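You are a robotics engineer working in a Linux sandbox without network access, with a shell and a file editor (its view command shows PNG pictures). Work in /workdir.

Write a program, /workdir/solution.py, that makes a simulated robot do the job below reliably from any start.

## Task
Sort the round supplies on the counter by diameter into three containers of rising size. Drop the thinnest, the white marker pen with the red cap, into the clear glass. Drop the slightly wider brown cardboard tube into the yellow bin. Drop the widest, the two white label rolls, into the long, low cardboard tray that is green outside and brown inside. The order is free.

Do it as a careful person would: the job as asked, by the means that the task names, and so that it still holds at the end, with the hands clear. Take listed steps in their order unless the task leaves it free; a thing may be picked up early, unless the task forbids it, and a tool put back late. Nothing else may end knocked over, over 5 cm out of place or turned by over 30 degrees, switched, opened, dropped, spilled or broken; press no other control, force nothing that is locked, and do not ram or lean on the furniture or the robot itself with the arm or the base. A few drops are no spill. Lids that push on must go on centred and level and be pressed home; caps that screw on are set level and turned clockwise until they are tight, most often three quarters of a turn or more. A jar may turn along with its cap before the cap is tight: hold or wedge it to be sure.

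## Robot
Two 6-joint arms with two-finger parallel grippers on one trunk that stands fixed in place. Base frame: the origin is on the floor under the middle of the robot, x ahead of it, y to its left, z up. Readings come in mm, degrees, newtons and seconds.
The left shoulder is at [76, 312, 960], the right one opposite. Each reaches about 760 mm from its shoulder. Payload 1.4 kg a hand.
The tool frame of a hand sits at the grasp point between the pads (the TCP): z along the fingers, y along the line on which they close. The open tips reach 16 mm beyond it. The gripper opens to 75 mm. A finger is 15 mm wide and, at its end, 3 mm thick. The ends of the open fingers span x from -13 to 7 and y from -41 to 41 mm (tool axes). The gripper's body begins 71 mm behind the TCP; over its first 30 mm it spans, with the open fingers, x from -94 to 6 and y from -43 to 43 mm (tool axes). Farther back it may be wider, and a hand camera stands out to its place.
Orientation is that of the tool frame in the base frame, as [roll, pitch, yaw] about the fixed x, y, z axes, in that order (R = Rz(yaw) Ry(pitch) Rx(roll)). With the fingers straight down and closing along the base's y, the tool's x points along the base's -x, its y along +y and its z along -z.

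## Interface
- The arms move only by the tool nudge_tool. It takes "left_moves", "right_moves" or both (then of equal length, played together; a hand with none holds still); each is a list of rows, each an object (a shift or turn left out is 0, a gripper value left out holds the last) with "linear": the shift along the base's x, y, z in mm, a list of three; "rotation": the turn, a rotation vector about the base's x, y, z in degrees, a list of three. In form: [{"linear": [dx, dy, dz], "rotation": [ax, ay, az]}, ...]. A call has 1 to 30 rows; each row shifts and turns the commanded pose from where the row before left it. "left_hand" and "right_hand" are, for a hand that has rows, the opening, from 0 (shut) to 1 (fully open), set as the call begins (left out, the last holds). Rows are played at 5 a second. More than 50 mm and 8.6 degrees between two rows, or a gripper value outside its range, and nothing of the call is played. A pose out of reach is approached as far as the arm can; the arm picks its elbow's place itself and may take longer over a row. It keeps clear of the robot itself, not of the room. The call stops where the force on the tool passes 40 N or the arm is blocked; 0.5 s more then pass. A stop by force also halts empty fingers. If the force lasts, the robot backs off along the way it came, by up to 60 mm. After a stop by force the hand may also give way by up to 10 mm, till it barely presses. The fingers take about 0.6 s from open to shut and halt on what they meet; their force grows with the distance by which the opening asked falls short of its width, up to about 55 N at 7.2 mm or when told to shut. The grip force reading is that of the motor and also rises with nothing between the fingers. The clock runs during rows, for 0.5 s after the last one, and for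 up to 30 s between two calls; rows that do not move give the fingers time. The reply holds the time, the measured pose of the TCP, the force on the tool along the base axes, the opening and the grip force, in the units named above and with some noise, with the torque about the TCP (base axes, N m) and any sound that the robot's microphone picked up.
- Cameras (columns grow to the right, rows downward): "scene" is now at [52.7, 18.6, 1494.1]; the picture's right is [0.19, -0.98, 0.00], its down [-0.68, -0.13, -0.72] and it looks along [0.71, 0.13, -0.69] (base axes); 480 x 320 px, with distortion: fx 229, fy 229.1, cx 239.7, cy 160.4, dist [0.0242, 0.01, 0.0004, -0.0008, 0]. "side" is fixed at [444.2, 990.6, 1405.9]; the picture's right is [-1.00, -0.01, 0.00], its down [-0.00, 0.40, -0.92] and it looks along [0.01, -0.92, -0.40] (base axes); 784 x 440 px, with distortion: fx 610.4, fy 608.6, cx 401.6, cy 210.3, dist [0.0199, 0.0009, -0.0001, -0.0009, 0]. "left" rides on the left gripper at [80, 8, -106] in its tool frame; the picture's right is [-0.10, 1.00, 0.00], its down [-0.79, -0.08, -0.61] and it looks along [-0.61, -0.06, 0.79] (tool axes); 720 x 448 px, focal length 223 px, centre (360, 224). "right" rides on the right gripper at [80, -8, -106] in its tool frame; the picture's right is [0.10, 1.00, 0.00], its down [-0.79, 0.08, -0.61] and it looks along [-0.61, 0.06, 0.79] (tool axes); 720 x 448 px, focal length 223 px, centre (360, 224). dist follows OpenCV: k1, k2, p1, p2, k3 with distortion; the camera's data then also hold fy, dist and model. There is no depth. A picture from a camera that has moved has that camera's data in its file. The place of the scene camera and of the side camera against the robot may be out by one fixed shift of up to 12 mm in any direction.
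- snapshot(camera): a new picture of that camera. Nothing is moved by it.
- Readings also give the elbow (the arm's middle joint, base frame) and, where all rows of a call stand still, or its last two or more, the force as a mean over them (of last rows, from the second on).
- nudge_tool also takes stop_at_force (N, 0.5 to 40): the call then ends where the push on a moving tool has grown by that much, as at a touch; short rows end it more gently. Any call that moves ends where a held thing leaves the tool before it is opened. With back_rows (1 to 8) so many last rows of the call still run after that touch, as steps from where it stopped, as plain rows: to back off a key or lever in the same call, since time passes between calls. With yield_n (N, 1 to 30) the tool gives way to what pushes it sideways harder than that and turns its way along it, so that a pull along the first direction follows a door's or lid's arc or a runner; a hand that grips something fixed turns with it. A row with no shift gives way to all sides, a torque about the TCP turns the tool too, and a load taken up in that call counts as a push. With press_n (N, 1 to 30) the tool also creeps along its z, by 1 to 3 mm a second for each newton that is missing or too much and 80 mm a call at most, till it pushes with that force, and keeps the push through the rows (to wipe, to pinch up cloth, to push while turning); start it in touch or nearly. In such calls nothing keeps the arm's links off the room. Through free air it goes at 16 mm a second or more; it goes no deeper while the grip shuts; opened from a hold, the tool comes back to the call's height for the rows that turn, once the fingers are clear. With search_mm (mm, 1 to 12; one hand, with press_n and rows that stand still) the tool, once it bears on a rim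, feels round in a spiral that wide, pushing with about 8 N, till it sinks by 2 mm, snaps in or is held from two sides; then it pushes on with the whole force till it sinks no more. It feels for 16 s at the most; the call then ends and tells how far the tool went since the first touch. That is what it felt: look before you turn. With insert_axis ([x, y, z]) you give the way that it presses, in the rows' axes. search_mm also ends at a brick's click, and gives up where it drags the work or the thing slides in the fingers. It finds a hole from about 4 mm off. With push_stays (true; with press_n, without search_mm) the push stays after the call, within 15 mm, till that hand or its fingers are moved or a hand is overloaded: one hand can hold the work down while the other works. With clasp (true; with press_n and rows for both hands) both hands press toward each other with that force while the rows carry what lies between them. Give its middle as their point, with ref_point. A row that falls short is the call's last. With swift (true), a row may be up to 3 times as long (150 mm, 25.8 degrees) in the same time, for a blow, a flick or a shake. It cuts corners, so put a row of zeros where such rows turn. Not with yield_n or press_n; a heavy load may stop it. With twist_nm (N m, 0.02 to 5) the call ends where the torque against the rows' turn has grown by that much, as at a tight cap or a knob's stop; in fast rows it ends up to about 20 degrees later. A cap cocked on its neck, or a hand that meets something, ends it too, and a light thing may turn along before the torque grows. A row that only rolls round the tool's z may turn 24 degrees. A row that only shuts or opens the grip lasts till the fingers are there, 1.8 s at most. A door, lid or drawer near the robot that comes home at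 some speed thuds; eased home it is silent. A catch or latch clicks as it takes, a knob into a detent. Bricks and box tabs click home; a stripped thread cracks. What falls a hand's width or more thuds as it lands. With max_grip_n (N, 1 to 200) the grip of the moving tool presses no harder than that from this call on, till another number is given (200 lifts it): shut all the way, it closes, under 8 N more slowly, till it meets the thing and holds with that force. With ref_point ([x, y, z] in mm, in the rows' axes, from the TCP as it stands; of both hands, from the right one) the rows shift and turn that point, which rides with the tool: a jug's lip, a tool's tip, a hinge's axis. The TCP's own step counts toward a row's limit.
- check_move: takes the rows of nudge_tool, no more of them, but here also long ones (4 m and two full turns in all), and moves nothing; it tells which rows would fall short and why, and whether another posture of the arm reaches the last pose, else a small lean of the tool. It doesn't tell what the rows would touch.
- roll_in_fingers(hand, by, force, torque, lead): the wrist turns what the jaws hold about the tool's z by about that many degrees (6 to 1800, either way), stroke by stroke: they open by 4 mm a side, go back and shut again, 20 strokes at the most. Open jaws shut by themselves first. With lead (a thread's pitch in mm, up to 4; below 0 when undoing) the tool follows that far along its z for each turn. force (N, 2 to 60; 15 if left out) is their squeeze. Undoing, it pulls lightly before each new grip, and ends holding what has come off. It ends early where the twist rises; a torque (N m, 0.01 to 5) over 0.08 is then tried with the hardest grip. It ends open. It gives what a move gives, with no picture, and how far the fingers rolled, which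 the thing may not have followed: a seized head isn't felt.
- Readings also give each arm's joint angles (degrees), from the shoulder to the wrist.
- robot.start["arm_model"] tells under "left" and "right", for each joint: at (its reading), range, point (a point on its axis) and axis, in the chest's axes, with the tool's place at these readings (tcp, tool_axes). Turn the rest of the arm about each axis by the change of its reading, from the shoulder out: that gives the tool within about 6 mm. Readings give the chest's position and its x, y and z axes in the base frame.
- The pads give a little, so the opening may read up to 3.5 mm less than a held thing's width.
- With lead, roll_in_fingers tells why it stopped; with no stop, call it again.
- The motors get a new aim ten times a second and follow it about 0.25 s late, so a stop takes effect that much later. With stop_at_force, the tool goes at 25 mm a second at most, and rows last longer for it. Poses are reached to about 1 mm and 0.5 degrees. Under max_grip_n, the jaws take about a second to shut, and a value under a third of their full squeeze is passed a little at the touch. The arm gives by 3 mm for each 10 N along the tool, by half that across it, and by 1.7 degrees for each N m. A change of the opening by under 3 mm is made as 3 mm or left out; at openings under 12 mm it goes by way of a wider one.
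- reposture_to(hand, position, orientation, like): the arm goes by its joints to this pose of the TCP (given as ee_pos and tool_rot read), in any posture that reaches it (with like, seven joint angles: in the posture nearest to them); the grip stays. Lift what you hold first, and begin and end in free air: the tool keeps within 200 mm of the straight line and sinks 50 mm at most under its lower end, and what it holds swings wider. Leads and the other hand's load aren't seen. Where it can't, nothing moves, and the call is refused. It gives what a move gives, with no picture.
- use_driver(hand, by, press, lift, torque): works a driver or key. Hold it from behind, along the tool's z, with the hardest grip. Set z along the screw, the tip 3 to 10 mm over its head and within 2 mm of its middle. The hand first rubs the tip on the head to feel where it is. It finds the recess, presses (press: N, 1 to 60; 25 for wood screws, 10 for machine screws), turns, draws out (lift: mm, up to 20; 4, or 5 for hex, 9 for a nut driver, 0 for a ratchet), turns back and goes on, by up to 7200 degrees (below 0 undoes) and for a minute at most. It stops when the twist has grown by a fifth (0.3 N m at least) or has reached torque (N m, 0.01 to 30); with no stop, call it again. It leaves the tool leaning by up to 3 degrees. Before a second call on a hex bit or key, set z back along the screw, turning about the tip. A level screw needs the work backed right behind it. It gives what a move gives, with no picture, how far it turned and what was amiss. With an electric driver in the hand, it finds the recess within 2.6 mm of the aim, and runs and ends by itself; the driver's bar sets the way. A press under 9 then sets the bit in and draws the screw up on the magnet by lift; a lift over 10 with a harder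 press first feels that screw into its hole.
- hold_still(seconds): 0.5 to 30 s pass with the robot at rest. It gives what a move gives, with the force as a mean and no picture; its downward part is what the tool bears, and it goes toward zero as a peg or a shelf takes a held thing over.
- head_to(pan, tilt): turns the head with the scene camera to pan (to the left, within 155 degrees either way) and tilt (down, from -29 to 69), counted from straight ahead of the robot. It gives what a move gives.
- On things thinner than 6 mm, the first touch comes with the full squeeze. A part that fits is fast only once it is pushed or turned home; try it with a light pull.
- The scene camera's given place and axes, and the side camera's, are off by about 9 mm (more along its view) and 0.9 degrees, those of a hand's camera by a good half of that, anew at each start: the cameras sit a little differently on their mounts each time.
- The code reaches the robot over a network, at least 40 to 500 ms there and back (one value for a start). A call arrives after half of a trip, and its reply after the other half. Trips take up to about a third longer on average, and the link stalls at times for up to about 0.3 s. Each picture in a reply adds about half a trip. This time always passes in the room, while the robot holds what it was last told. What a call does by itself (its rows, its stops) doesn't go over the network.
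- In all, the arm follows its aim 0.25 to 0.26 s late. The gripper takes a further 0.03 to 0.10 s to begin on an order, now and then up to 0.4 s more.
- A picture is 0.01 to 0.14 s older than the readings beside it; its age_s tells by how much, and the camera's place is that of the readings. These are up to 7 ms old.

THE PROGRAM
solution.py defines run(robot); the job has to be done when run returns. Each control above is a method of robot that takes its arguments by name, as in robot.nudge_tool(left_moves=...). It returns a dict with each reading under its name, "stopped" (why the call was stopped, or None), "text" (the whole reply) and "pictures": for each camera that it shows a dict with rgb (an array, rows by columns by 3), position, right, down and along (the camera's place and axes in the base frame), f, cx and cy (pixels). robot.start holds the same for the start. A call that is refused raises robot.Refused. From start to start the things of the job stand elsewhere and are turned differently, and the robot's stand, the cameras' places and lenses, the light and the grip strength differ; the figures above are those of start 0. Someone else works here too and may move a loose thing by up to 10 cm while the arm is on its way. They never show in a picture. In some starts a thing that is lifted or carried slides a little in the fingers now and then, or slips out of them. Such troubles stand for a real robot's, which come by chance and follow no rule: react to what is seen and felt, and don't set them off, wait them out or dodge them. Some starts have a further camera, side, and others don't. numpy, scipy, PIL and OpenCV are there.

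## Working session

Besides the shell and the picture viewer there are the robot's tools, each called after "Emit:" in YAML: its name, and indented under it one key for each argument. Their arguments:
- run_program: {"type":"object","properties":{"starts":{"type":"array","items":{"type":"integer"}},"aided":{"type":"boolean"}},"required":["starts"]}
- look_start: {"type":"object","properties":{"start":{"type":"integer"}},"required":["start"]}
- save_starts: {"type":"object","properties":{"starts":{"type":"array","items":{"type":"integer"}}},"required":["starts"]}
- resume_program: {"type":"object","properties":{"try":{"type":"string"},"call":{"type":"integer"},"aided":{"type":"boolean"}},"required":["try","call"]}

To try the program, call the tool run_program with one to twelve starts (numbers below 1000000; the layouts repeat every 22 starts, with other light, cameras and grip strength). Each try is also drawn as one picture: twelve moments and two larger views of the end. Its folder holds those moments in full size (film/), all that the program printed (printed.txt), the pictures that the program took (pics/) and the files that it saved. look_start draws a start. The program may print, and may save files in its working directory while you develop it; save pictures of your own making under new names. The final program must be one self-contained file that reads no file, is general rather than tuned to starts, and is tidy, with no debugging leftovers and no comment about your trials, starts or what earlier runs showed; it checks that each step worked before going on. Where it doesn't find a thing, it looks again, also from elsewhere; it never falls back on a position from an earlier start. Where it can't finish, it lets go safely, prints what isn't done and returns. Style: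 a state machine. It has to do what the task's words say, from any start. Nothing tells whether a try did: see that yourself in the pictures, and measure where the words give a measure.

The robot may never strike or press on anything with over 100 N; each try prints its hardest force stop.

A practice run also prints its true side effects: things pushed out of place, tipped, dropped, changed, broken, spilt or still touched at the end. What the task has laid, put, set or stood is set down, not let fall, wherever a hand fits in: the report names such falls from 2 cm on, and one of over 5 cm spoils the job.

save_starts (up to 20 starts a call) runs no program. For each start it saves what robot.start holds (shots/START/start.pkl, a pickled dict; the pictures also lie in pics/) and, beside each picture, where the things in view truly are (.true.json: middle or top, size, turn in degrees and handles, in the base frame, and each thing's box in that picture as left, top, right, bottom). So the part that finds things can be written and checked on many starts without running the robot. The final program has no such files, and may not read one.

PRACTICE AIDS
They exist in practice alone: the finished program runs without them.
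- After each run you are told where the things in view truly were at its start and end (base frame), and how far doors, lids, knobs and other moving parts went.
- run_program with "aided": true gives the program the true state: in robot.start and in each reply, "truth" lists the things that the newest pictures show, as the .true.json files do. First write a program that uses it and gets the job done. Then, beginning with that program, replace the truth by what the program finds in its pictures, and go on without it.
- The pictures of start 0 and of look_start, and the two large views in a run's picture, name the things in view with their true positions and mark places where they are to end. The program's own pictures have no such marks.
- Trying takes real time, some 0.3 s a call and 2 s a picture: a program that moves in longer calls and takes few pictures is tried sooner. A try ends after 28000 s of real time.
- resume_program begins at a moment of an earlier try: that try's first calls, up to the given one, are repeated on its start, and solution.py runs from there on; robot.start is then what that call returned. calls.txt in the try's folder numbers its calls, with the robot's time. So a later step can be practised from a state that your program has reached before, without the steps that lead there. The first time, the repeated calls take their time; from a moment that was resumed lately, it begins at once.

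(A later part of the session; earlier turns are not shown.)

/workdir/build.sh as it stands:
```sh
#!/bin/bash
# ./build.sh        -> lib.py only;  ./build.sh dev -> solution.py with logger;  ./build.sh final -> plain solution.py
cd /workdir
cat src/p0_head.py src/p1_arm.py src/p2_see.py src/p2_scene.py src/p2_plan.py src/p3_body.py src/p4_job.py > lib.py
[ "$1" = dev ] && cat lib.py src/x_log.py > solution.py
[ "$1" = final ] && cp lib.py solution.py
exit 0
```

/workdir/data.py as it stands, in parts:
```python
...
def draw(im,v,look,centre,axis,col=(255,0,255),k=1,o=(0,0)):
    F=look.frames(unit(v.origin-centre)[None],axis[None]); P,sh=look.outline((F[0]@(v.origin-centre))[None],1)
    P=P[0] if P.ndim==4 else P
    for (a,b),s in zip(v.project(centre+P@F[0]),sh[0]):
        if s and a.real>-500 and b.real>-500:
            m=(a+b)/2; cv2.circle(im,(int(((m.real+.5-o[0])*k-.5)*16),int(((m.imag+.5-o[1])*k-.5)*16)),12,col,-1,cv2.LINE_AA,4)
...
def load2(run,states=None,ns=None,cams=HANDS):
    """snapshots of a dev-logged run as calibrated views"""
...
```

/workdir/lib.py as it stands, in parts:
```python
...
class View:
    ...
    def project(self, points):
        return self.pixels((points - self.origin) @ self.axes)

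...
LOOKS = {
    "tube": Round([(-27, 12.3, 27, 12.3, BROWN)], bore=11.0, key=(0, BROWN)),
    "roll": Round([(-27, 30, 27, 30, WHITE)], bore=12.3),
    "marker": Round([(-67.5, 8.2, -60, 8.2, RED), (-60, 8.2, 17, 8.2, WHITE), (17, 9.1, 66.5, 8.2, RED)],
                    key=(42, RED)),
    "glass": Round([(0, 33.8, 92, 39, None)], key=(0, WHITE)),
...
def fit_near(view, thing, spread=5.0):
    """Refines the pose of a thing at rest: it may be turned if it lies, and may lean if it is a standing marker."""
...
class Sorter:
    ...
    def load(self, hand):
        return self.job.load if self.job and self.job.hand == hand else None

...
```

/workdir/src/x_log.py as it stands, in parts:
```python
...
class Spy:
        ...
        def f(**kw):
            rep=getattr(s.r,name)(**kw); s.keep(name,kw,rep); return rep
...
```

Emit:
run_program:
  starts: [2,4,12,18,20]
  aided: true

```text
start 2: the program ran to its end; ended at 223 s after 119 calls; force stops 0; side effects: none; picture: runs/026_start2/film.png
truly, at the start (base frame, mm): marker pen middle [499.0, 400.0, 869.0], turned 165.0 degrees; water glass middle [538.0, 292.0, 906.0], turned -127.0 degrees; spent label core middle [385.0, 153.0, 887.0], turned -154.0 degrees; returns bin middle [590.0, 40.0, 902.0], turned -90.0 degrees; label roll middle [431.0, -102.0, 887.0], turned 81.0 degrees; lip balm tray top [560.0, -230.0, 862.0], turned -90.0 degrees; label roll middle [426.0, 7.0, 887.0], turned -168.0 degrees; lip balm tray middle [560.0, -230.0, 890.0], turned -90.0 degrees; cash box key middle [672.0, -430.0, 946.0], turned to 0.0 degrees (shut 0.0, open 90.0); top supply chest drawer middle [694.0, -320.0, 744.0], slid to 0.0 (shut 0.0, open 615.0); cash box middle [740.0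, -430.0, 897.0], turned -90.0 degrees; cash box lid middle [737.0, -430.0, 950.0], turned to -0.0 degrees (shut 0.0, open 105.0); stock card middle [770.0, -230.0, 860.0], turned -90.0 degrees; second supply chest drawer middle [694.0, -320.0, 608.0], slid to 0.0 (shut 0.0, open 615.0); lemon swirl lid middle [700.0, 590.0, 883.0], turned -90.0 degrees; mint lip balm middle [700.0, 705.0, 877.0], turned -85.0 degrees
truly, at the end (base frame, mm): marker pen middle [548.0, 310.0, 936.0], turned -140.0 degrees; water glass middle [538.0, 292.0, 906.0], turned -127.0 degrees; spent label core middle [565.0, 38.0, 890.0], turned -155.0 degrees; returns bin middle [590.0, 40.0, 902.0], turned -90.0 degrees; label roll middle [564.0, -300.0, 890.0], turned 60.0 degrees; lip balm tray top [560.0, -230.0, 862.0], turned -90.0 degrees; label roll middle [569.0, -161.0, 890.0], turned 159.0 degrees; cash box key middle [672.0, -430.0, 946.0], turned to 0.0 degrees (shut 0.0, open 90.0); price checker switch middle [656.0, 388.0, 899.0], turned to 12.0 degrees (shut -12.0, open 12.0); lip balm tray middle [560.0, -230.0, 890.0], turned -90.0 degrees; void key middle [656.0, 310.0, 898.0], slid to -0.0 (shut 0.0, open 3.0); clear key middle [656.0, 250.0, 898.0], slid to -0.0 (shut 0.0, open 3.0); cash box lid middle [737.0, -430.0, 950.0], turned to -0.0 degrees (shut 0.0, open 105.0); mint swirl lid middle [700.0, 515.0, 883.0], turned -90.0 degrees; mint lip balm tester middle [700.0, 515.0, 866.0], turned -90.0 degrees; lemon swirl lid middle [700.0, 590.0, 883.0], turned -90.0 degrees
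truly, parts that move: cash box key turns from 0 (shut) to 90 (open) degrees: 0 at the start, 0 to 0 on the way, 0 at the end; top supply chest drawer slides from 0 (shut) to 615 (open) mm: 0 at the start, 0 to 0 on the way, 0 at the end; cash box lid turns from 0 (shut) to 105 (open) degrees: -0 at the start, -0 to -0 on the way, -0 at the end; second supply chest drawer slides from 0 (shut) to 615 (open) mm: 0 at the start, 0 to 0 on the way, 0 at the end; price checker switch turns from -12 (shut) to 12 (open) degrees: 12 at the start, 12 to 12 on the way, 12 at the end; clear key slides from 0 (shut) to 3 (open) mm: -0 at the start, -0 to -0 on the way, -0 at the end; void key slides from 0 (shut) to 3 (open) mm: -0 at the start, -0 to -0 on the way, -0 at the end; print key slides from 0 (shut) to 3 (open) mm: -0 at the start, -0 to -0 on the way, -0 at the end
Done: all supplies are in their containers.

start 4: the program ran to its end; ended at 215 s after 117 calls; force stops 0; side effects: none; picture: runs/026_start4/film.png
truly, at the start (base frame, mm): marker pen middle [588.0, 249.0, 869.0], turned 172.0 degrees; water glass middle [630.0, 146.0, 906.0], turned 163.0 degrees; spent label core middle [466.0, 98.0, 887.0], turned 35.0 degrees; returns bin middle [640.0, -10.0, 902.0], turned -90.0 degrees; label roll middle [460.0, -205.0, 887.0], turned -48.0 degrees; lip balm tray top [610.0, -280.0, 862.0], turned -90.0 degrees; label roll middle [490.0, -48.0, 887.0], turned 11.0 degrees; lip balm tray middle [610.0, -280.0, 890.0], turned -90.0 degrees; price checker switch middle [706.0, 338.0, 899.0], turned to 12.0 degrees (shut -12.0, open 12.0); void key middle [706.0, 260.0, 898.0], slid to -0.0 (shut 0.0, open 3.0); clear key middle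 [706.0, 200.0, 898.0], slid to -0.0 (shut 0.0, open 3.0); cash box key middle [722.0, -480.0, 946.0], turned to 0.0 degrees (shut 0.0, open 90.0); top supply chest drawer middle [744.0, -370.0, 744.0], slid to 0.0 (shut 0.0, open 615.0); mint swirl lid middle [750.0, 465.0, 883.0], turned -90.0 degrees; mint lip balm tester middle [750.0, 465.0, 866.0], turned -90.0 degrees; left counter cupboard door middle [479.0, 349.0, 491.0], turned to 0.0 degrees (shut 0.0, open 108.0)
truly, at the end (base frame, mm): marker pen middle [616.0, 163.0, 937.0], turned 135.0 degrees; water glass middle [630.0, 146.0, 906.0], turned 163.0 degrees; spent label core middle [615.0, -18.0, 890.0], turned 41.0 degrees; returns bin middle [640.0, -10.0, 902.0], turned -90.0 degrees; label roll middle [616.0, -205.0, 890.0], turned -58.0 degrees; lip balm tray top [610.0, -280.0, 862.0], turned -90.0 degrees; label roll middle [614.0, -350.0, 890.0], turned -6.0 degrees; lip balm tray middle [610.0, -280.0, 890.0], turned -90.0 degrees; cash box key middle [722.0, -480.0, 946.0], turned to 0.0 degrees (shut 0.0, open 90.0); price checker switch middle [706.0, 338.0, 899.0], turned to 12.0 degrees (shut -12.0, open 12.0); void key middle [706.0, 260.0, 898.0], slid to -0.0 (shut 0.0, open 3.0); mint swirl lid middle [750.0, 465.0, 883.0], turned -90.0 degrees; mint lip balm tester middle [750.0, 465.0, 866.0], turned -90.0 degrees; cash box lid middle [787.0, -480.0, 950.0], turned to -0.0 degrees (shut 0.0, open 105.0); lemon swirl lid middle [750.0, 540.0, 883.0], turned -90.0 degrees; clear key middle [706.0, 200.0, 898.0], slid to -0.0 (shut 0.0, open 3.0)
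truly, parts that move: price checker switch turns from -12 (shut) to 12 (open) degrees: 12 at the start, 12 to 12 on the way, 12 at the end; void key slides from 0 (shut) to 3 (open) mm: -0 at the start, -0 to -0 on the way, -0 at the end; clear key slides from 0 (shut) to 3 (open) mm: -0 at the start, -0 to -0 on the way, -0 at the end; cash box key turns from 0 (shut) to 90 (open) degrees: 0 at the start, 0 to 0 on the way, 0 at the end; top supply chest drawer slides from 0 (shut) to 615 (open) mm: 0 at the start, 0 to 0 on the way, 0 at the end; left counter cupboard door turns from 0 (shut) to 108 (open) degrees: 0 at the start, 0 to 0 on the way, 0 at the end; cash box lid turns from 0 (shut) to 105 (open) degrees: -0 at the start, -0 to -0 on the way, -0 at the end; print key slides from 0 (shut) to 3 (open) mm: -0 at the start, -0 to -0 on the way, -0 at the end
Done: all supplies are in their containers.

start 12: the program ran to its end; ended at 214 s after 125 calls; force stops 0; side effects: none; picture: runs/026_start12/film.png
truly, at the start (base frame, mm): marker pen middle [609.0, 200.0, 869.0], turned -2.0 degrees; water glass middle [539.0, 116.0, 906.0], turned -110.0 degrees; spent label core middle [439.0, 31.0, 887.0], turned -20.0 degrees; returns bin middle [640.0, -60.0, 902.0], turned -90.0 degrees; label roll middle [469.0, -328.0, 887.0], turned -174.0 degrees; lip balm tray top [610.0, -330.0, 862.0], turned -90.0 degrees; label roll middle [481.0, -72.0, 887.0], turned -158.0 degrees; price checker switch middle [706.0, 288.0, 899.0], turned to 12.0 degrees (shut -12.0, open 12.0); lip balm tray middle [610.0, -330.0, 890.0], turned -90.0 degrees; void key middle [706.0, 210.0, 898.0], slid to -0.0 (shut 0.0, open 3.0); clear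 key middle [706.0, 150.0, 898.0], slid to -0.0 (shut 0.0, open 3.0); lemon swirl lid middle [750.0, 490.0, 883.0], turned -90.0 degrees; left counter cupboard door middle [479.0, 299.0, 491.0], turned to 0.0 degrees (shut 0.0, open 108.0)
truly, at the end (base frame, mm): marker pen middle [630.0, 137.0, 940.0], turned -120.0 degrees; water glass middle [628.0, 138.0, 906.0], turned -111.0 degrees; spent label core middle [622.0, -57.0, 890.0], turned -36.0 degrees; returns bin middle [640.0, -60.0, 902.0], turned -90.0 degrees; label roll middle [610.0, -260.0, 890.0], turned -174.0 degrees; lip balm tray top [610.0, -330.0, 862.0], turned -90.0 degrees; label roll middle [610.0, -400.0, 890.0], turned 171.0 degrees; lip balm tray middle [610.0, -330.0, 890.0], turned -90.0 degrees; cash box key middle [722.0, -530.0, 946.0], turned to 0.0 degrees (shut 0.0, open 90.0); price checker switch middle [706.0, 288.0, 899.0], turned to 12.0 degrees (shut -12.0, open 12.0); mint swirl lid middle [750.0, 415.0, 883.0], turned -90.0 degrees; lemon swirl lid middle [750.0, 490.0, 883.0], turned -90.0 degrees; void key middle [706.0, 210.0, 898.0], slid to -0.0 (shut 0.0, open 3.0); lemon lip balm tester middle [750.0, 490.0, 866.0], turned -90.0 degrees
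truly, parts that move: price checker switch turns from -12 (shut) to 12 (open) degrees: 12 at the start, 12 to 12 on the way, 12 at the end; void key slides from 0 (shut) to 3 (open) mm: -0 at the start, -0 to -0 on the way, -0 at the end; clear key slides from 0 (shut) to 3 (open) mm: -0 at the start, -0 to -0 on the way, -0 at the end; left counter cupboard door turns from 0 (shut) to 108 (open) degrees: 0 at the start, 0 to 0 on the way, 0 at the end; print key slides from 0 (shut) to 3 (open) mm: -0 at the start, -0 to -0 on the way, -0 at the end; cash box key turns from 0 (shut) to 90 (open) degrees: 0 at the start, 0 to 0 on the way, 0 at the end; right counter cupboard door turns from 0 (shut) to 108 (open) degrees: 0 at the start, 0 to 0 on the way, 0 at the end; label printer lid turns from 0 (shut) to 110 (open) degrees: -0 at the start, -0 to -0 on the way, -0 at the end
Done: all supplies are in their containers.

start 18: the program ran to its end; ended at 241 s after 134 calls; force stops 0; side effects: none; picture: runs/026_start18/film.png
truly, at the start (base frame, mm): marker pen middle [458.0, 372.0, 869.0], turned 167.0 degrees; water glass middle [563.0, 276.0, 906.0], turned -28.0 degrees; spent label core middle [414.0, 25.0, 887.0], turned -92.0 degrees; returns bin middle [579.0, 2.0, 902.0], turned -89.0 degrees; label roll middle [412.0, -257.0, 887.0], turned 60.0 degrees; lip balm tray top [560.0, -280.0, 862.0], turned -90.0 degrees; label roll middle [418.0, -63.0, 887.0], turned 169.0 degrees; lip balm tray middle [560.0, -280.0, 890.0], turned -90.0 degrees; mint lip balm middle [700.0, 655.0, 877.0], turned -85.0 degrees; lemon swirl lid middle [700.0, 540.0, 883.0], turned -90.0 degrees; mint swirl lid middle [700.0, 465.0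, 883.0], turned -90.0 degrees; price checker switch middle [656.0, 338.0, 899.0], turned to 12.0 degrees (shut -12.0, open 12.0); cash box key middle [672.0, -480.0, 946.0], turned to 0.0 degrees (shut 0.0, open 90.0); top supply chest drawer middle [694.0, -370.0, 744.0], slid to 0.0 (shut 0.0, open 615.0); lemon lip balm middle [705.0, 770.0, 877.0], turned -102.0 degrees; void key middle [656.0, 260.0, 898.0], slid to -0.0 (shut 0.0, open 3.0)
truly, at the end (base frame, mm): marker pen middle [582.0, 279.0, 936.0], turned -177.0 degrees; water glass middle [563.0, 276.0, 906.0], turned -28.0 degrees; spent label core middle [554.0, 30.0, 890.0], turned -65.0 degrees; returns bin middle [573.0, 32.0, 902.0], turned -88.0 degrees; label roll middle [560.0, -351.0, 890.0], turned 55.0 degrees; lip balm tray top [560.0, -280.0, 862.0], turned -90.0 degrees; label roll middle [563.0, -208.0, 890.0], turned 139.0 degrees; lip balm tray middle [560.0, -280.0, 890.0], turned -90.0 degrees; cash box key middle [672.0, -480.0, 946.0], turned to 0.0 degrees (shut 0.0, open 90.0); price checker switch middle [656.0, 338.0, 899.0], turned to 12.0 degrees (shut -12.0, open 12.0); void key middle [656.0, 260.0, 898.0], slid to -0.0 (shut 0.0, open 3.0); mint swirl lid middle [700.0, 465.0, 883.0], turned -90.0 degrees; mint lip balm tester middle [700.0, 465.0, 866.0], turned -90.0 degrees; cash box lid middle [737.0, -480.0, 950.0], turned to -0.0 degrees (shut 0.0, open 105.0); lemon swirl lid middle [700.0, 540.0, 883.0], turned -90.0 degrees; lemon lip balm tester middle [700.0, 540.0, 866.0], turned -90.0 degrees
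truly, parts that move: price checker switch turns from -12 (shut) to 12 (open) degrees: 12 at the start, 12 to 12 on the way, 12 at the end; cash box key turns from 0 (shut) to 90 (open) degrees: 0 at the start, 0 to 0 on the way, 0 at the end; top supply chest drawer slides from 0 (shut) to 615 (open) mm: 0 at the start, 0 to 0 on the way, 0 at the end; void key slides from 0 (shut) to 3 (open) mm: -0 at the start, -0 to -0 on the way, -0 at the end; clear key slides from 0 (shut) to 3 (open) mm: -0 at the start, -0 to -0 on the way, -0 at the end; print key slides from 0 (shut) to 3 (open) mm: -0 at the start, -0 to -0 on the way, -0 at the end; cash box lid turns from 0 (shut) to 105 (open) degrees: -0 at the start, -0 to -0 on the way, -0 at the end; right counter cupboard door turns from 0 (shut) to 108 (open) degrees: 0 at the start, 0 to 0 on the way, 0 at the end
Done: all supplies are in their containers.

start 20: the program ran to its end; ended at 262 s after 146 calls; force stops 0; side effects: none; picture: runs/026_start20/film.png
truly, at the start (base frame, mm): marker pen middle [620.0, 344.0, 869.0], turned 150.0 degrees; water glass middle [652.0, 214.0, 906.0], turned -114.0 degrees; spent label core middle [484.0, 160.0, 887.0], turned 13.0 degrees; returns bin middle [690.0, 40.0, 902.0], turned -90.0 degrees; label roll middle [532.0, -208.0, 887.0], turned -80.0 degrees; lip balm tray top [660.0, -230.0, 862.0], turned -90.0 degrees; label roll middle [508.0, -33.0, 887.0], turned -178.0 degrees; lip balm tray middle [660.0, -230.0, 890.0], turned -90.0 degrees; void key middle [756.0, 310.0, 898.0], slid to -0.0 (shut 0.0, open 3.0); clear key middle [756.0, 250.0, 898.0], slid to -0.0 (shut 0.0, open 3.0); price checker switch middle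 [756.0, 388.0, 899.0], turned to 12.0 degrees (shut -12.0, open 12.0); cash box key middle [772.0, -430.0, 946.0], turned to 0.0 degrees (shut 0.0, open 90.0); top supply chest drawer middle [794.0, -320.0, 744.0], slid to 0.0 (shut 0.0, open 615.0); left counter cupboard door middle [529.0, 399.0, 491.0], turned to 0.0 degrees (shut 0.0, open 108.0)
truly, at the end (base frame, mm): marker pen middle [670.0, 210.0, 936.0], turned 175.0 degrees; water glass middle [652.0, 214.0, 906.0], turned -114.0 degrees; spent label core middle [672.0, 34.0, 890.0], turned 24.0 degrees; returns bin middle [690.0, 40.0, 902.0], turned -90.0 degrees; label roll middle [664.0, -301.0, 890.0], turned -85.0 degrees; lip balm tray top [660.0, -230.0, 862.0], turned -90.0 degrees; label roll middle [664.0, -193.0, 890.0], turned 158.0 degrees; lip balm tray middle [660.0, -230.0, 890.0], turned -90.0 degrees; cash box key middle [772.0, -430.0, 946.0], turned to 0.0 degrees (shut 0.0, open 90.0); price checker switch middle [756.0, 388.0, 899.0], turned to 12.0 degrees (shut -12.0, open 12.0); void key middle [756.0, 310.0, 898.0], slid to -0.0 (shut 0.0, open 3.0)
truly, parts that move: void key slides from 0 (shut) to 3 (open) mm: -0 at the start, -0 to -0 on the way, -0 at the end; clear key slides from 0 (shut) to 3 (open) mm: -0 at the start, -0 to -0 on the way, -0 at the end; price checker switch turns from -12 (shut) to 12 (open) degrees: 12 at the start, 12 to 12 on the way, 12 at the end; cash box key turns from 0 (shut) to 90 (open) degrees: 0 at the start, 0 to 0 on the way, 0 at the end; top supply chest drawer slides from 0 (shut) to 615 (open) mm: 0 at the start, 0 to 0 on the way, 0 at the end; left counter cupboard door turns from 0 (shut) to 108 (open) degrees: 0 at the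 start, 0 to 0 on the way, 0 at the end; print key slides from 0 (shut) to 3 (open) mm: -0 at the start, -0 to -0 on the way, -0 at the end; cash box lid turns from 0 (shut) to 105 (open) degrees: -0 at the start, -0 to -0 on the way, -0 at the end
The marker slipped out of the fingers.
Done: all supplies are in their containers.
```

```bash
cd /workdir && python3 rep.py 026; for s in 2 4 12 18 20; do echo == $s; sed -n '/marker left/,$p' runs/026_start$s/out.txt | grep -E "marker left|load|gap|track glass|LET_GO|PUT_BACK"; done
```

```text
026_start12 208s ok ok ok SURVEY CHOOSE APPROACH AIM ok SURVEY CHOOSE FINISH | Done: all supplies are in their containers.
     glass moved [89 22] by call 92 AIM track tube 0.87 roll 0.74 bin 0.55 glass 0.45 tray 0.61 marker 0.74 | min glass 0.43 | missing []
026_start18 234s SURVEY CHOOSE APPROACH AIM ok ok ok ok SURVEY CHOOSE FINISH | Done: all supplies are in their containers.
     bin moved [-6 30] by call 17 AIM track tube 0.79 roll 0.67 bin 0.39 tray 0.42 marker 0.70 glass 0.42 | min glass 0.39 | missing ["['marker']"]
026_start2 215s ok ok ok ok SURVEY CHOOSE FINISH | Done: all supplies are in their containers.
     track tube 0.84 roll 0.64 bin 0.44 tray 0.40 marker 0.70 glass 0.61 | min glass 0.42 | missing ["['marker']"]
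026_start20 255s ok ok ok SURVEY CHOOSE APPROACH AIM GRIP LIFT LET_GO ok SURVEY CHOOSE FINISH | The marker slipped out of the fingers. / Done: all supplies are in their containers.
     track tube 0.83 bin 0.41 glass 0.58 roll 0.56 tray 0.37 marker 0.59 | min glass 0.39 | missing ["['marker']"]
026_start4 210s ok ok ok ok SURVEY CHOOSE FINISH | Done: all supplies are in their containers.
     track tube 0.81 roll 0.67 bin 0.48 glass 0.49 tray 0.46 marker 0.69 | min glass 0.42 | missing []
== 2
     marker left [497.9 399.8 865.7] cost 3.7 tilt 15 cpu 0.8
     track glass hid 0.22 ('0.61', 'moved 4.9', 'err', '[ 0.4 -2.5]')
     gap 16.0 tcp [527.8 392.7 877.5]
     load 0.73 d=1.8 [31.2 -0.8  1.3] ang 105 err [-1.1 -0.2 -0.1] gap 16.0
     load 0.64 d=0.7 [31.2 -0.4  1.2] ang 105 err [-0.1 -0.5 -0.2] gap 16.0
     track glass hid 0.00 ('0.67', 'moved 3.1', 'err', '[-1.5 -0.1]')
     load 0.56 d=0.7 [31.3 -0.1  1.3] ang 105 err [ 2.2 -0.3 -1.7] gap 16.0
     track glass hid 1.00 None
== 4
     marker left [588.3 247.6 869.2] cost 6.1 tilt 20 cpu 0.6
     track glass hid 0.50 ('0.49', 'moved 1.5', 'err', '[0.1 1. ]')
     gap 19.3 tcp [554.7 254.3 879.8]
     load 0.62 d=4.9 [-31.2  -1.2  23.8] ang 109 err [ 2.5 -0.8 -0.8] gap 19.3
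     load 0.55 d=3.1 [-30.2  -1.6  25.3] ang 111 err [ 2.  -2.2  1.2] gap 19.0
     track glass hid 0.00 ('0.60', 'moved 3.3', 'err', '[-2.1 -0.6]')
     load 0.54 d=0.5 [-30.   -1.3  25.5] ang 110 err [ 2.4 -1.2 -0.2] gap 19.0
     track glass hid 0.97 None
== 12
     marker left [610.6 202.7 871. ] cost 7.1 tilt 20 cpu 0.6
     track glass hid 0.03 ('0.60', 'moved 98.0', 'err', '[8.7 1.7]')
     marker left [610.2 201.8 872.1] cost 9.1 tilt 25 cpu 0.4
     track glass hid 0.25 ('0.61', 'moved 2.8', 'err', '[ 2.3 -0.1]')
     gap 15.6 tcp [570.6 208.8 885.6]
     load 0.69 d=4.3 [-28.3  -1.5  30.4] ang -64 err [0.1 4.2 2.3] gap 15.6
     load 0.61 d=2.9 [-27.6  -0.2  29.9] ang -64 err [0.3 3.9 1.1] gap 15.6
     track glass hid 0.00 ('0.54', 'moved 0.5', 'err', '[0.5 0.8]')
     load 0.62 d=1.3 [-27.1  -0.7  29.6] ang -64 err [5.2 5.3 5.9] gap 15.6
     track glass hid 0.84 None
== 18
     marker left [459.2 371.4 867.9] cost 3.9 tilt 20 cpu 0.9
     track glass hid 0.50 ('0.42', 'moved 4.5', 'err', '[ 2.7 -3. ]')
     gap 16.0 tcp [485.8 364.6 876.1]
     load 0.72 d=2.0 [31.4 -0.2 -3.7] ang 110 err [-2.3 -1.7  0.8] gap 16.0
     load 0.68 d=1.1 [30.8 -0.  -2.9] ang 110 err [ 0.8 -4.2  1.5] gap 16.0
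     track glass hid 0.00 ('0.74', 'moved 9.3', 'err', '[ 0.4 -4.1]')
     load 0.64 d=1.3 [31.2 -0.1 -3.6] ang 110 err [ 2.  -3.1 -4.4] gap 16.0
     track glass hid 1.00 None
== 20
     marker left [620.3 343.7 866.9] cost 6.3 tilt 20 cpu 0.8
     track glass hid 0.78 None
     gap 19.3 tcp [600.8 360.  879.5]
190 LET_GO
     marker left [586.  358.4 868.3] cost 3.8 tilt 20 cpu 1.0
     track glass hid 0.75 None
     gap 16.0 tcp [625.1 343.3 882.2]
     load 0.57 d=10.9 [21.6 -0.6  2.1] ang 109 err [-15.6  10.8  63.4] gap 16.0
     load 0.56 d=1.0 [21.3 -0.3  2.5] ang 109 err [ 5.2 -3.   1.6] gap 16.0
     track glass hid 0.00 ('0.61', 'moved 8.6', 'err', '[ 5.  -5.6]')
     load 0.64 d=0.8 [21.7 -0.3  2.1] ang 109 err [ 3.4 -0.5  0.8] gap 16.0
     track glass hid 1.00 None
```

```bash
cd /workdir && grep -l slipped runs/*/printed.txt | while read f; do echo $f $(grep -c INJECTED ${f%/*}/out.txt 2>/dev/null) $(grep slipped $f | tr '\n' ' '); done; sed -n '/marker left/,/SURVEY/p' runs/026_start20/out.txt | head -30
python3 - <<'E'
import pickle,numpy as np
D=pickle.load(open('/workdir/runs/026_start20/log.pkl','rb'))['log']
for e in D:
    if e['state'] in('GRIP','LIFT','LET_GO') and 172<e.get('time',0)<196: print(e['n'],e['state'],e['time'],e.get('left_ee_pos'),e.get('left_finger_gap'),e.get('left_grip_force'),e.get('left_wrist_force'),e.get('stopped'),e['text'][-150:].replace('\n',' ') if 'sound' in e['text'] or 'thud' in e['text'] else '')
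E
```

```text
runs/013_start14/printed.txt 0 The marker slipped out of the fingers.
runs/014_start0/printed.txt 3 The tube slipped out of the fingers. The roll slipped out of the fingers. The marker slipped out of the fingers.
runs/014_start1/printed.txt 3 The tube slipped out of the fingers. The roll slipped out of the fingers. The marker slipped out of the fingers.
runs/014_start2/printed.txt 3 The tube slipped out of the fingers. The roll slipped out of the fingers. The marker slipped out of the fingers.
runs/014_start4/printed.txt 3 The tube slipped out of the fingers. The roll slipped out of the fingers. The marker slipped out of the fingers.
runs/014_start5/printed.txt 3 The tube slipped out of the fingers. The roll slipped out of the fingers. The marker slipped out of the fingers.
runs/014_start6/printed.txt 3 The tube slipped out of the fingers. The roll slipped out of the fingers. The marker slipped out of the fingers. The marker slipped out of the fingers.
runs/015_start10/printed.txt 3 The tube slipped out of the fingers. The roll slipped out of the fingers. The marker slipped out of the fingers.
runs/015_start11/printed.txt 3 The tube slipped out of the fingers. The roll slipped out of the fingers. The marker slipped out of the fingers.
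runs/015_start5/printed.txt 3 The tube slipped out of the fingers. The roll slipped out of the fingers. The marker slipped out of the fingers.
runs/015_start7/printed.txt 3 The tube slipped out of the fingers. The roll slipped out of the fingers. The marker slipped out of the fingers.
runs/015_start8/printed.txt 3 The tube slipped out of the fingers. The roll slipped out of the fingers. The marker slipped out of the fingers.
runs/015_start9/printed.txt 3 The tube slipped out of the fingers. The roll slipped out of the fingers. The marker slipped out of the fingers.
runs/017_start36/printed.txt 0 The marker slipped out of the fingers.
runs/019_start62/printed.txt The roll slipped out of the fingers. The roll slipped out of the fingers.
runs/020_start56/printed.txt 0 The marker slipped out of the fingers.
runs/026_start20/printed.txt 0 The marker slipped out of the fingers.
     marker left [620.3 343.7 866.9] cost 6.3 tilt 20 cpu 0.8
161 APPROACH
     move 247mm 31deg left [-1.   0.2  5.6] 0.9 F [-5.1, -1.7, -0.7] 
     move 6mm 1deg left [-0.4 -0.3 -0.7] 0.4 F [-10.0, -1.3, -3.1] 
173 AIM
     track marker hid 0.00 ('0.59', 'moved 12.3', 'err', '[11.4 -3.   2.5]')
     track glass hid 0.78 None
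173 GRIP
     move 12mm 0deg left [-0.2  0.8 -8. ] 0.6 F [4.7, 1.3, 2.7] 
     move 8mm 1deg left [ 1.2 -0.   1.9] 0.4 F [-6.2, -0.2, -2.5] 
     move 75mm 0deg left [0.2 0.5 5.3] 0.8 F [-4.8, -0.4, -0.1] 
     move 5mm 1deg left [ 0.4 -0.3 -1.9] 0.4 F [-7.3, 0.0, -1.3] 
     gap 19.3 tcp [600.8 360.  879.5]
185 LIFT
     move 75mm 1deg left [-1.  -1.8 -9. ] 1.1 F [0.1, 0.3, 1.1] STOPPED
190 LET_GO
     move 16mm 0deg left [ 0.9 -1.   7.6] 0.9 F [-5.6, -0.8, -1.3] 
192 SURVEY
     marker left [586.  358.4 868.3] cost 3.8 tilt 20 cpu 1.0
199 APPROACH
     move 246mm 32deg left [-1.9 -1.6  6.7] 0.6 F [-6.2, -2.1, -2.6] 
     move 7mm 1deg left [ 0.2 -0.4  2.5] 0.6 F [0.3, 0.1, 1.5] 
     move 3mm 1deg left [-0.  -0.5 -3.8] 0.5 F [-6.1, -2.4, -1.5] 
     move 4mm 1deg left [0.3 1.4 2.9] 0.2 F [-8.2, -1.3, -3.9] 
214 AIM
     track marker hid 0.00 ('0.67', 'moved 14.9', 'err', '[13.5 -2.2  3.5]')
     track glass hid 0.75 None
214 GRIP
     move 13mm 1deg left [0.4 1.2 0.9] 0.4 F [-3.9, -1.6, -0.6] 
     move 83mm 0deg left [-4.   0.4  1.3] 0.6 F [-2.4, 0.0, 1.7] 
102 GRIP 175.6 [581.5, 374.7, 953.2] 42.1 0.1 [4.7, 1.3, 2.7] None 
103 GRIP 177.2 [582.8, 373.8, 963.5] 42.1 0.2 [-6.2, -0.2, -2.5] None 
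104 GRIP 181.2 [600.0, 363.1, 897.2] 42.1 0.0 [-4.8, -0.4, -0.1] None 
105 GRIP 182.9 [600.4, 362.2, 889.6] 42.1 0.1 [-7.3, 0.0, -1.3] None 
106 GRIP 185.1 [601.1, 362.8, 889.8] 19.3 22.3 [0.7, 0.8, 3.6] None 
107 LIFT 187.9 [580.7, 372.0, 951.9] 0.0 43.0 [0.9, 0.2, 0.6] stopped in row 9 (left hand): the held thing left the tool; the commanded pose is now the measured one 
108 LIFT 189.5 [580.7, 371.9, 952.0] 0.0 43.0 [0.1, 0.3, 1.1] None 
109 LET_GO 190.7 [579.9, 371.6, 945.4] 41.9 0.1 [3.9, 0.6, 1.7] None 
110 LET_GO 192.3 [576.7, 373.0, 968.7] 41.9 0.2 [-5.6, -0.8, -1.3] None 
```

```bash
cd /workdir && python3 - <<'E'
from data import *
np.set_printoptions(suppress=True,precision=1,linewidth=200)
ls=[l for l in load2('runs/026_start20',states=['AIM']) if l['n']>95]
ims=[]
for l in ls:
    v=l['view']; k=[t for t in l['known'] if t.kind=='marker'][0]; f=fit_near(v,k); tr=[t for t in l['things'] if t.kind=='marker'][0]
    print(l['n'],'known',k.centre,'fit',f.centre,f.score,'true',tr.centre,'tool',l['tool'][0],'cam',v.origin)
    im=cv2.resize(v.rgb[...,::-1],None,fx=3,fy=3,interpolation=cv2.INTER_CUBIC)
    draw(im,v,LOOKS['marker'],f.centre,f.axis,(0,255,0),3); draw(im,v,LOOKS['marker'],k.centre,k.axis,(255,0,0),3)
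    p=v.project(f.centre[None])[0]*3; x,y=int(p.real),int(p.imag); ims.append(im[max(y-400,0):max(y-400,0)+800,x-300:x+300])
cv2.imwrite('tmp20.png',np.hstack(ims))
import re
for r in sorted(glob.glob('runs/0[12]*/out.txt')):
    for m in re.finditer(r"track marker hid \S+ \('([\d.]+)', 'moved ([\d.]+)', 'err', '\[(.*?)\]'",open(r).read()):
        e=np.array(m[3].split(),float)
        if np.linalg.norm(e)>6: print(r,m[1],m[2],e)
E
```

```text
101 known [620.3 343.7 866.9] fit [631.4 341.  871.5] 0.5943842334301623 true [620. 344. 869.] tool [570.1 372.7 948.7] cam [ 484.   433.6 1018. ]
123 known [586.  358.4 868.3] fit [599.5 356.8 872.5] 0.6667461572674563 true [586. 359. 869.] tool [575.4 366.4 952.3] cam [ 489.9  428.5 1021. ]
runs/014_start1/out.txt 0.65 9.9 [-3.4 -3.   7.4]
runs/014_start1/out.txt 0.67 7.9 [-2.8 -4.9  7.3]
runs/015_start7/out.txt 0.76 11.4 [-4.1  1.2  8.6]
runs/015_start7/out.txt 0.75 11.8 [-4.6  1.6  8.5]
runs/017_start23/out.txt 0.65 7.5 [-1.6 -0.1  6.6]
runs/020_start64/out.txt 0.59 7.6 [ 5.7 -1.3 -2.7]
runs/026_start12/out.txt 0.74 6.1 [6.4 6.  3.6]
runs/026_start20/out.txt 0.59 12.3 [11.4 -3.   2.5]
runs/026_start20/out.txt 0.67 14.9 [13.5 -2.2  3.5]
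```

View /workdir/tmp20.png

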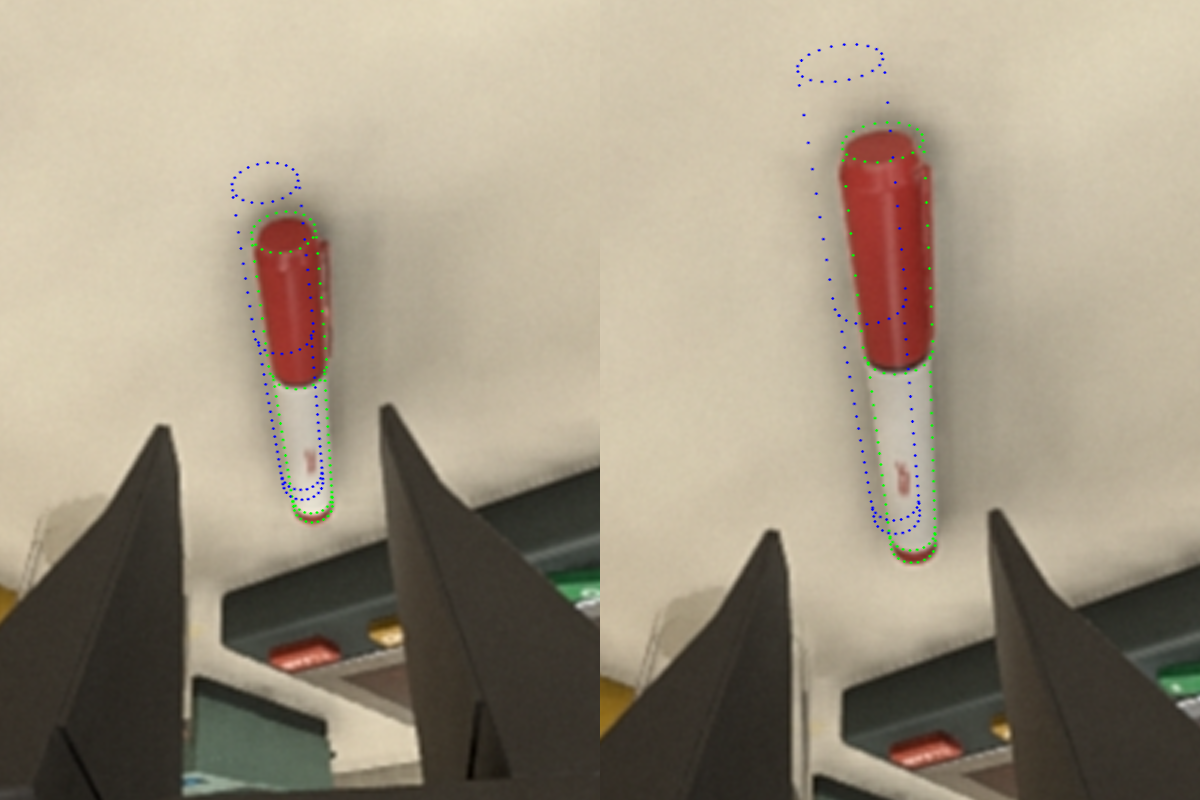

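```bash
cd /workdir && sed -i 's/LOOSE=0/LOOSE=1.0/' src/x_log.py && ./build.sh dev
```

```text
(no output)
```

Emit:
run_program:
  starts: [0,4,15]
  aided: true

```text
start 0: the program ran to its end; ended at 246 s after 129 calls; force stops 0; side effects: none; picture: runs/027_start0/film.png
truly, at the start (base frame, mm): marker pen middle [548.0, 331.0, 869.0], turned 165.0 degrees; water glass middle [640.0, 154.0, 906.0], turned -169.0 degrees; spent label core middle [437.0, 35.0, 887.0], turned 108.0 degrees; returns bin middle [640.0, -10.0, 902.0], turned -90.0 degrees; label roll middle [453.0, -154.0, 887.0], turned 60.0 degrees; lip balm tray top [605.0, -286.0, 862.0], turned -89.0 degrees; label roll middle [453.0, -44.0, 887.0], turned -15.0 degrees; lip balm tray middle [605.0, -286.0, 890.0], turned -89.0 degrees; cash box key middle [722.0, -480.0, 946.0], turned to 0.0 degrees (shut 0.0, open 90.0); top supply chest drawer middle [744.0, -370.0, 744.0], slid to 0.0 (shut 0.0, open 615.0); stock card middle [820.0, -280.0, 860.0], turned -90.0 degrees; mint lip balm middle [750.0, 655.0, 877.0], turned -85.0 degrees; lemon swirl lid middle [750.0, 540.0, 883.0], turned -90.0 degrees; cash box middle [790.0, -480.0, 897.0], turned -90.0 degrees; cash box lid middle [787.0, -480.0, 950.0], turned to -0.0 degrees (shut 0.0, open 105.0); mint swirl lid middle [750.0, 465.0, 883.0], turned -90.0 degrees
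truly, at the end (base frame, mm): marker pen middle [653.0, 171.0, 937.0], turned -128.0 degrees; water glass middle [640.0, 154.0, 906.0], turned -169.0 degrees; spent label core middle [657.0, -22.0, 875.0], turned 75.0 degrees; returns bin middle [640.0, -10.0, 902.0], turned -90.0 degrees; label roll middle [615.0, -356.0, 890.0], turned 39.0 degrees; lip balm tray top [605.0, -286.0, 862.0], turned -89.0 degrees; label roll middle [607.0, -218.0, 890.0], turned -47.0 degrees; lip balm tray middle [605.0, -286.0, 890.0], turned -89.0 degrees; cash box key middle [722.0, -480.0, 946.0], turned to 0.0 degrees (shut 0.0, open 90.0); price checker switch middle [706.0, 338.0, 899.0], turned to 12.0 degrees (shut -12.0, open 12.0); void key middle [706.0, 260.0, 898.0], slid to -0.0 (shut 0.0, open 3.0); mint swirl lid middle [750.0, 465.0, 883.0], turned -90.0 degrees; mint lip balm tester middle [750.0, 465.0, 866.0], turned -90.0 degrees; lemon swirl lid middle [750.0, 540.0, 883.0], turned -90.0 degrees; cash box lid middle [787.0, -480.0, 950.0], turned to -0.0 degrees (shut 0.0, open 105.0); clear key middle [706.0, 200.0, 898.0], slid to -0.0 (shut 0.0, open 3.0)
truly, parts that move: cash box key turns from 0 (shut) to 90 (open) degrees: 0 at the start, 0 to 0 on the way, 0 at the end; top supply chest drawer slides from 0 (shut) to 615 (open) mm: 0 at the start, 0 to 0 on the way, 0 at the end; cash box lid turns from 0 (shut) to 105 (open) degrees: -0 at the start, -0 to -0 on the way, -0 at the end; price checker switch turns from -12 (shut) to 12 (open) degrees: 12 at the start, 12 to 12 on the way, 12 at the end; clear key slides from 0 (shut) to 3 (open) mm: -0 at the start, -0 to -0 on the way, -0 at the end; void key slides from 0 (shut) to 3 (open) mm: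 -0 at the start, -0 to -0 on the way, -0 at the end; print key slides from 0 (shut) to 3 (open) mm: -0 at the start, -0 to -0 on the way, -0 at the end; right counter cupboard door turns from 0 (shut) to 108 (open) degrees: 0 at the start, 0 to 0 on the way, 0 at the end
Done: all supplies are in their containers.

start 4: the program ran to its end; ended at 214 s after 118 calls; force stops 0; side effects: none; picture: runs/027_start4/film.png
truly, at the start (base frame, mm): marker pen middle [588.0, 249.0, 869.0], turned 172.0 degrees; water glass middle [630.0, 146.0, 906.0], turned 163.0 degrees; spent label core middle [466.0, 98.0, 887.0], turned 35.0 degrees; returns bin middle [640.0, -10.0, 902.0], turned -90.0 degrees; label roll middle [460.0, -205.0, 887.0], turned -48.0 degrees; lip balm tray top [610.0, -280.0, 862.0], turned -90.0 degrees; label roll middle [490.0, -48.0, 887.0], turned 11.0 degrees; lip balm tray middle [610.0, -280.0, 890.0], turned -90.0 degrees; price checker switch middle [706.0, 338.0, 899.0], turned to 12.0 degrees (shut -12.0, open 12.0); void key middle [706.0, 260.0, 898.0], slid to -0.0 (shut 0.0, open 3.0); clear key middle [706.0, 200.0, 898.0], slid to -0.0 (shut 0.0, open 3.0); cash box key middle [722.0, -480.0, 946.0], turned to 0.0 degrees (shut 0.0, open 90.0); top supply chest drawer middle [744.0, -370.0, 744.0], slid to 0.0 (shut 0.0, open 615.0); mint swirl lid middle [750.0, 465.0, 883.0], turned -90.0 degrees; mint lip balm tester middle [750.0, 465.0, 866.0], turned -90.0 degrees; left counter cupboard door middle [479.0, 349.0, 491.0], turned to 0.0 degrees (shut 0.0, open 108.0)
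truly, at the end (base frame, mm): marker pen middle [615.0, 164.0, 938.0], turned 138.0 degrees; water glass middle [630.0, 146.0, 906.0], turned 163.0 degrees; spent label core middle [617.0, -17.0, 890.0], turned 48.0 degrees; returns bin middle [640.0, -10.0, 902.0], turned -90.0 degrees; label roll middle [617.0, -346.0, 890.0], turned -59.0 degrees; lip balm tray top [610.0, -280.0, 862.0], turned -90.0 degrees; label roll middle [624.0, -203.0, 890.0], turned -6.0 degrees; lip balm tray middle [610.0, -280.0, 890.0], turned -90.0 degrees; cash box key middle [722.0, -480.0, 946.0], turned to 0.0 degrees (shut 0.0, open 90.0); price checker switch middle [706.0, 338.0, 899.0], turned to 12.0 degrees (shut -12.0, open 12.0); void key middle [706.0, 260.0, 898.0], slid to -0.0 (shut 0.0, open 3.0); mint swirl lid middle [750.0, 465.0, 883.0], turned -90.0 degrees; mint lip balm tester middle [750.0, 465.0, 866.0], turned -90.0 degrees; cash box lid middle [787.0, -480.0, 950.0], turned to -0.0 degrees (shut 0.0, open 105.0); lemon swirl lid middle [750.0, 540.0, 883.0], turned -90.0 degrees; clear key middle [706.0, 200.0, 898.0], slid to -0.0 (shut 0.0, open 3.0)
truly, parts that move: price checker switch turns from -12 (shut) to 12 (open) degrees: 12 at the start, 12 to 12 on the way, 12 at the end; void key slides from 0 (shut) to 3 (open) mm: -0 at the start, -0 to -0 on the way, -0 at the end; clear key slides from 0 (shut) to 3 (open) mm: -0 at the start, -0 to -0 on the way, -0 at the end; cash box key turns from 0 (shut) to 90 (open) degrees: 0 at the start, 0 to 0 on the way, 0 at the end; top supply chest drawer slides from 0 (shut) to 615 (open) mm: 0 at the start, 0 to 0 on the way, 0 at the end; left counter cupboard door turns from 0 (shut) to 108 (open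) degrees: 0 at the start, 0 to 0 on the way, 0 at the end; cash box lid turns from 0 (shut) to 105 (open) degrees: -0 at the start, -0 to -0 on the way, -0 at the end; print key slides from 0 (shut) to 3 (open) mm: -0 at the start, -0 to -0 on the way, -0 at the end
Done: all supplies are in their containers.

start 15: the program ran to its end; ended at 248 s after 121 calls; force stops 0; side effects: none; picture: runs/027_start15/film.png
truly, at the start (base frame, mm): marker pen middle [428.0, 412.0, 869.0], turned 81.0 degrees; water glass middle [580.0, 239.0, 906.0], turned -159.0 degrees; spent label core middle [450.0, 50.0, 887.0], turned -27.0 degrees; returns bin middle [590.0, 40.0, 902.0], turned -90.0 degrees; label roll middle [424.0, -186.0, 887.0], turned 52.0 degrees; lip balm tray top [560.0, -230.0, 862.0], turned -90.0 degrees; label roll middle [415.0, -45.0, 887.0], turned 117.0 degrees; lip balm tray middle [560.0, -230.0, 890.0], turned -90.0 degrees; cash box key middle [672.0, -430.0, 946.0], turned to 0.0 degrees (shut 0.0, open 90.0); top supply chest drawer middle [694.0, -320.0, 744.0], slid to 0.0 (shut 0.0, open 615.0); cash box middle [740.0, -430.0, 897.0], turned -90.0 degrees; cash box lid middle [737.0, -430.0, 950.0], turned to -0.0 degrees (shut 0.0, open 105.0); stock card middle [770.0, -230.0, 860.0], turned -90.0 degrees; price checker switch middle [656.0, 388.0, 899.0], turned to 12.0 degrees (shut -12.0, open 12.0); lemon swirl lid middle [700.0, 590.0, 883.0], turned -90.0 degrees; mint swirl lid middle [700.0, 515.0, 883.0], turned -90.0 degrees
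truly, at the end (base frame, mm): marker pen middle [583.0, 242.0, 940.0], turned -2.0 degrees; water glass middle [580.0, 239.0, 906.0], turned -159.0 degrees; spent label core middle [567.0, 39.0, 890.0], turned -50.0 degrees; returns bin middle [590.0, 40.0, 902.0], turned -90.0 degrees; label roll middle [561.0, -162.0, 890.0], turned 42.0 degrees; lip balm tray top [560.0, -230.0, 862.0], turned -90.0 degrees; label roll middle [562.0, -299.0, 890.0], turned 89.0 degrees; cash box key middle [672.0, -430.0, 946.0], turned to 0.0 degrees (shut 0.0, open 90.0); lip balm tray middle [560.0, -230.0, 890.0], turned -90.0 degrees; price checker switch middle [656.0, 388.0, 899.0], turned to 12.0 degrees (shut -12.0, open 12.0); void key middle [656.0, 310.0, 898.0], slid to -0.0 (shut 0.0, open 3.0); clear key middle [656.0, 250.0, 898.0], slid to -0.0 (shut 0.0, open 3.0); cash box lid middle [737.0, -430.0, 950.0], turned to -0.0 degrees (shut 0.0, open 105.0); mint swirl lid middle [700.0, 515.0, 883.0], turned -90.0 degrees; mint lip balm tester middle [700.0, 515.0, 866.0], turned -90.0 degrees; cash box middle [740.0, -430.0, 897.0], turned -90.0 degrees
truly, parts that move: cash box key turns from 0 (shut) to 90 (open) degrees: 0 at the start, 0 to 0 on the way, 0 at the end; top supply chest drawer slides from 0 (shut) to 615 (open) mm: 0 at the start, 0 to 0 on the way, 0 at the end; cash box lid turns from 0 (shut) to 105 (open) degrees: -0 at the start, -0 to -0 on the way, -0 at the end; price checker switch turns from -12 (shut) to 12 (open) degrees: 12 at the start, 12 to 12 on the way, 12 at the end; clear key slides from 0 (shut) to 3 (open) mm: -0 at the start, -0 to -0 on the way, -0 at the end; void key slides from 0 (shut) to 3 (open) mm: -0 at the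 start, -0 to -0 on the way, -0 at the end; print key slides from 0 (shut) to 3 (open) mm: -0 at the start, -0 to -0 on the way, -0 at the end; label printer lid turns from 0 (shut) to 110 (open) degrees: -0 at the start, -0 to -0 on the way, -0 at the end
Done: all supplies are in their containers.
```

```bash
cd /workdir && python3 rep.py 027; for s in 0 4 15; do echo == $s; sed -n '/marker left/,$p' runs/027_start$s/out.txt | grep -E "marker left|load|gap|INJ|LET_GO|PUT_BACK"; done
```

```text
027_start0 238s ok ok ok ok SURVEY CHOOSE FINISH | Done: all supplies are in their containers.
     track tube 0.82 roll 0.67 bin 0.46 tray 0.33 marker 0.70 glass 0.58 | min glass 0.34 | missing ["['marker']"]
027_start15 240s ok ok ok ok SURVEY CHOOSE FINISH | Done: all supplies are in their containers.
     track tube 0.73 roll 0.69 bin 0.52 tray 0.36 marker 0.81 glass 0.67 | min glass 0.39 | missing ["['marker']"]
027_start4 208s ok ok ok ok SURVEY CHOOSE FINISH | Done: all supplies are in their containers.
     track tube 0.81 roll 0.68 bin 0.43 glass 0.52 tray 0.38 marker 0.69 | min glass 0.40 | missing []
== 0
     marker left [547.9 330.  867.3] cost 3.6 tilt 20 cpu 0.7
     gap 16.1 tcp [577.6 322.8 879.7]
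     load 0.71 d=5.8 [37.3  0.6 -4.8] ang 110 err [-2.5  1.9 -0.3] gap 16.1
     INJECTED weak grip at 0.33
     load 0.61 d=4.9 [39.1  0.6 -5. ] ang 113 err [-3.3 -1.2  3.3] gap 15.8
     load 0.57 d=2.5 [38.   0.8 -4.1] ang 112 err [ 2.9  1.4 -1.6] gap 15.8
== 4
     marker left [588.8 248.2 868.2] cost 6.0 tilt 20 cpu 0.6
     gap 19.3 tcp [553.5 253.2 879.6]
     load 0.62 d=4.5 [-31.4  -1.3  23.2] ang 109 err [ 1.8 -1.2  0.3] gap 19.3
     INJECTED weak grip at 0.08
     load 0.59 d=1.0 [-31.7  -1.3  24. ] ang 109 err [ 1.6 -1.1 -2.1] gap 19.0
     load 0.55 d=0.5 [-31.6  -1.2  23.6] ang 109 err [ 2.2 -3.5 -0. ] gap 19.0
== 15
     marker left [425.7 413.8 866.5] cost 1.4 tilt -15 cpu 1.1
     gap 16.0 tcp [420.1 380.9 876.6]
     load 0.78 d=1.5 [32.1  0.5 17.4] ang 74 err [-0.5  2.7 -0. ] gap 16.0
     INJECTED weak grip at 0.17
     load 0.65 d=0.8 [31.9 -0.2 17.4] ang 74 err [ 0.5 -2.2  0.1] gap 16.0
     load 0.68 d=0.8 [32.2  0.1 17.1] ang 74 err [-1.4 -3.6 -2.2] gap 16.0
```

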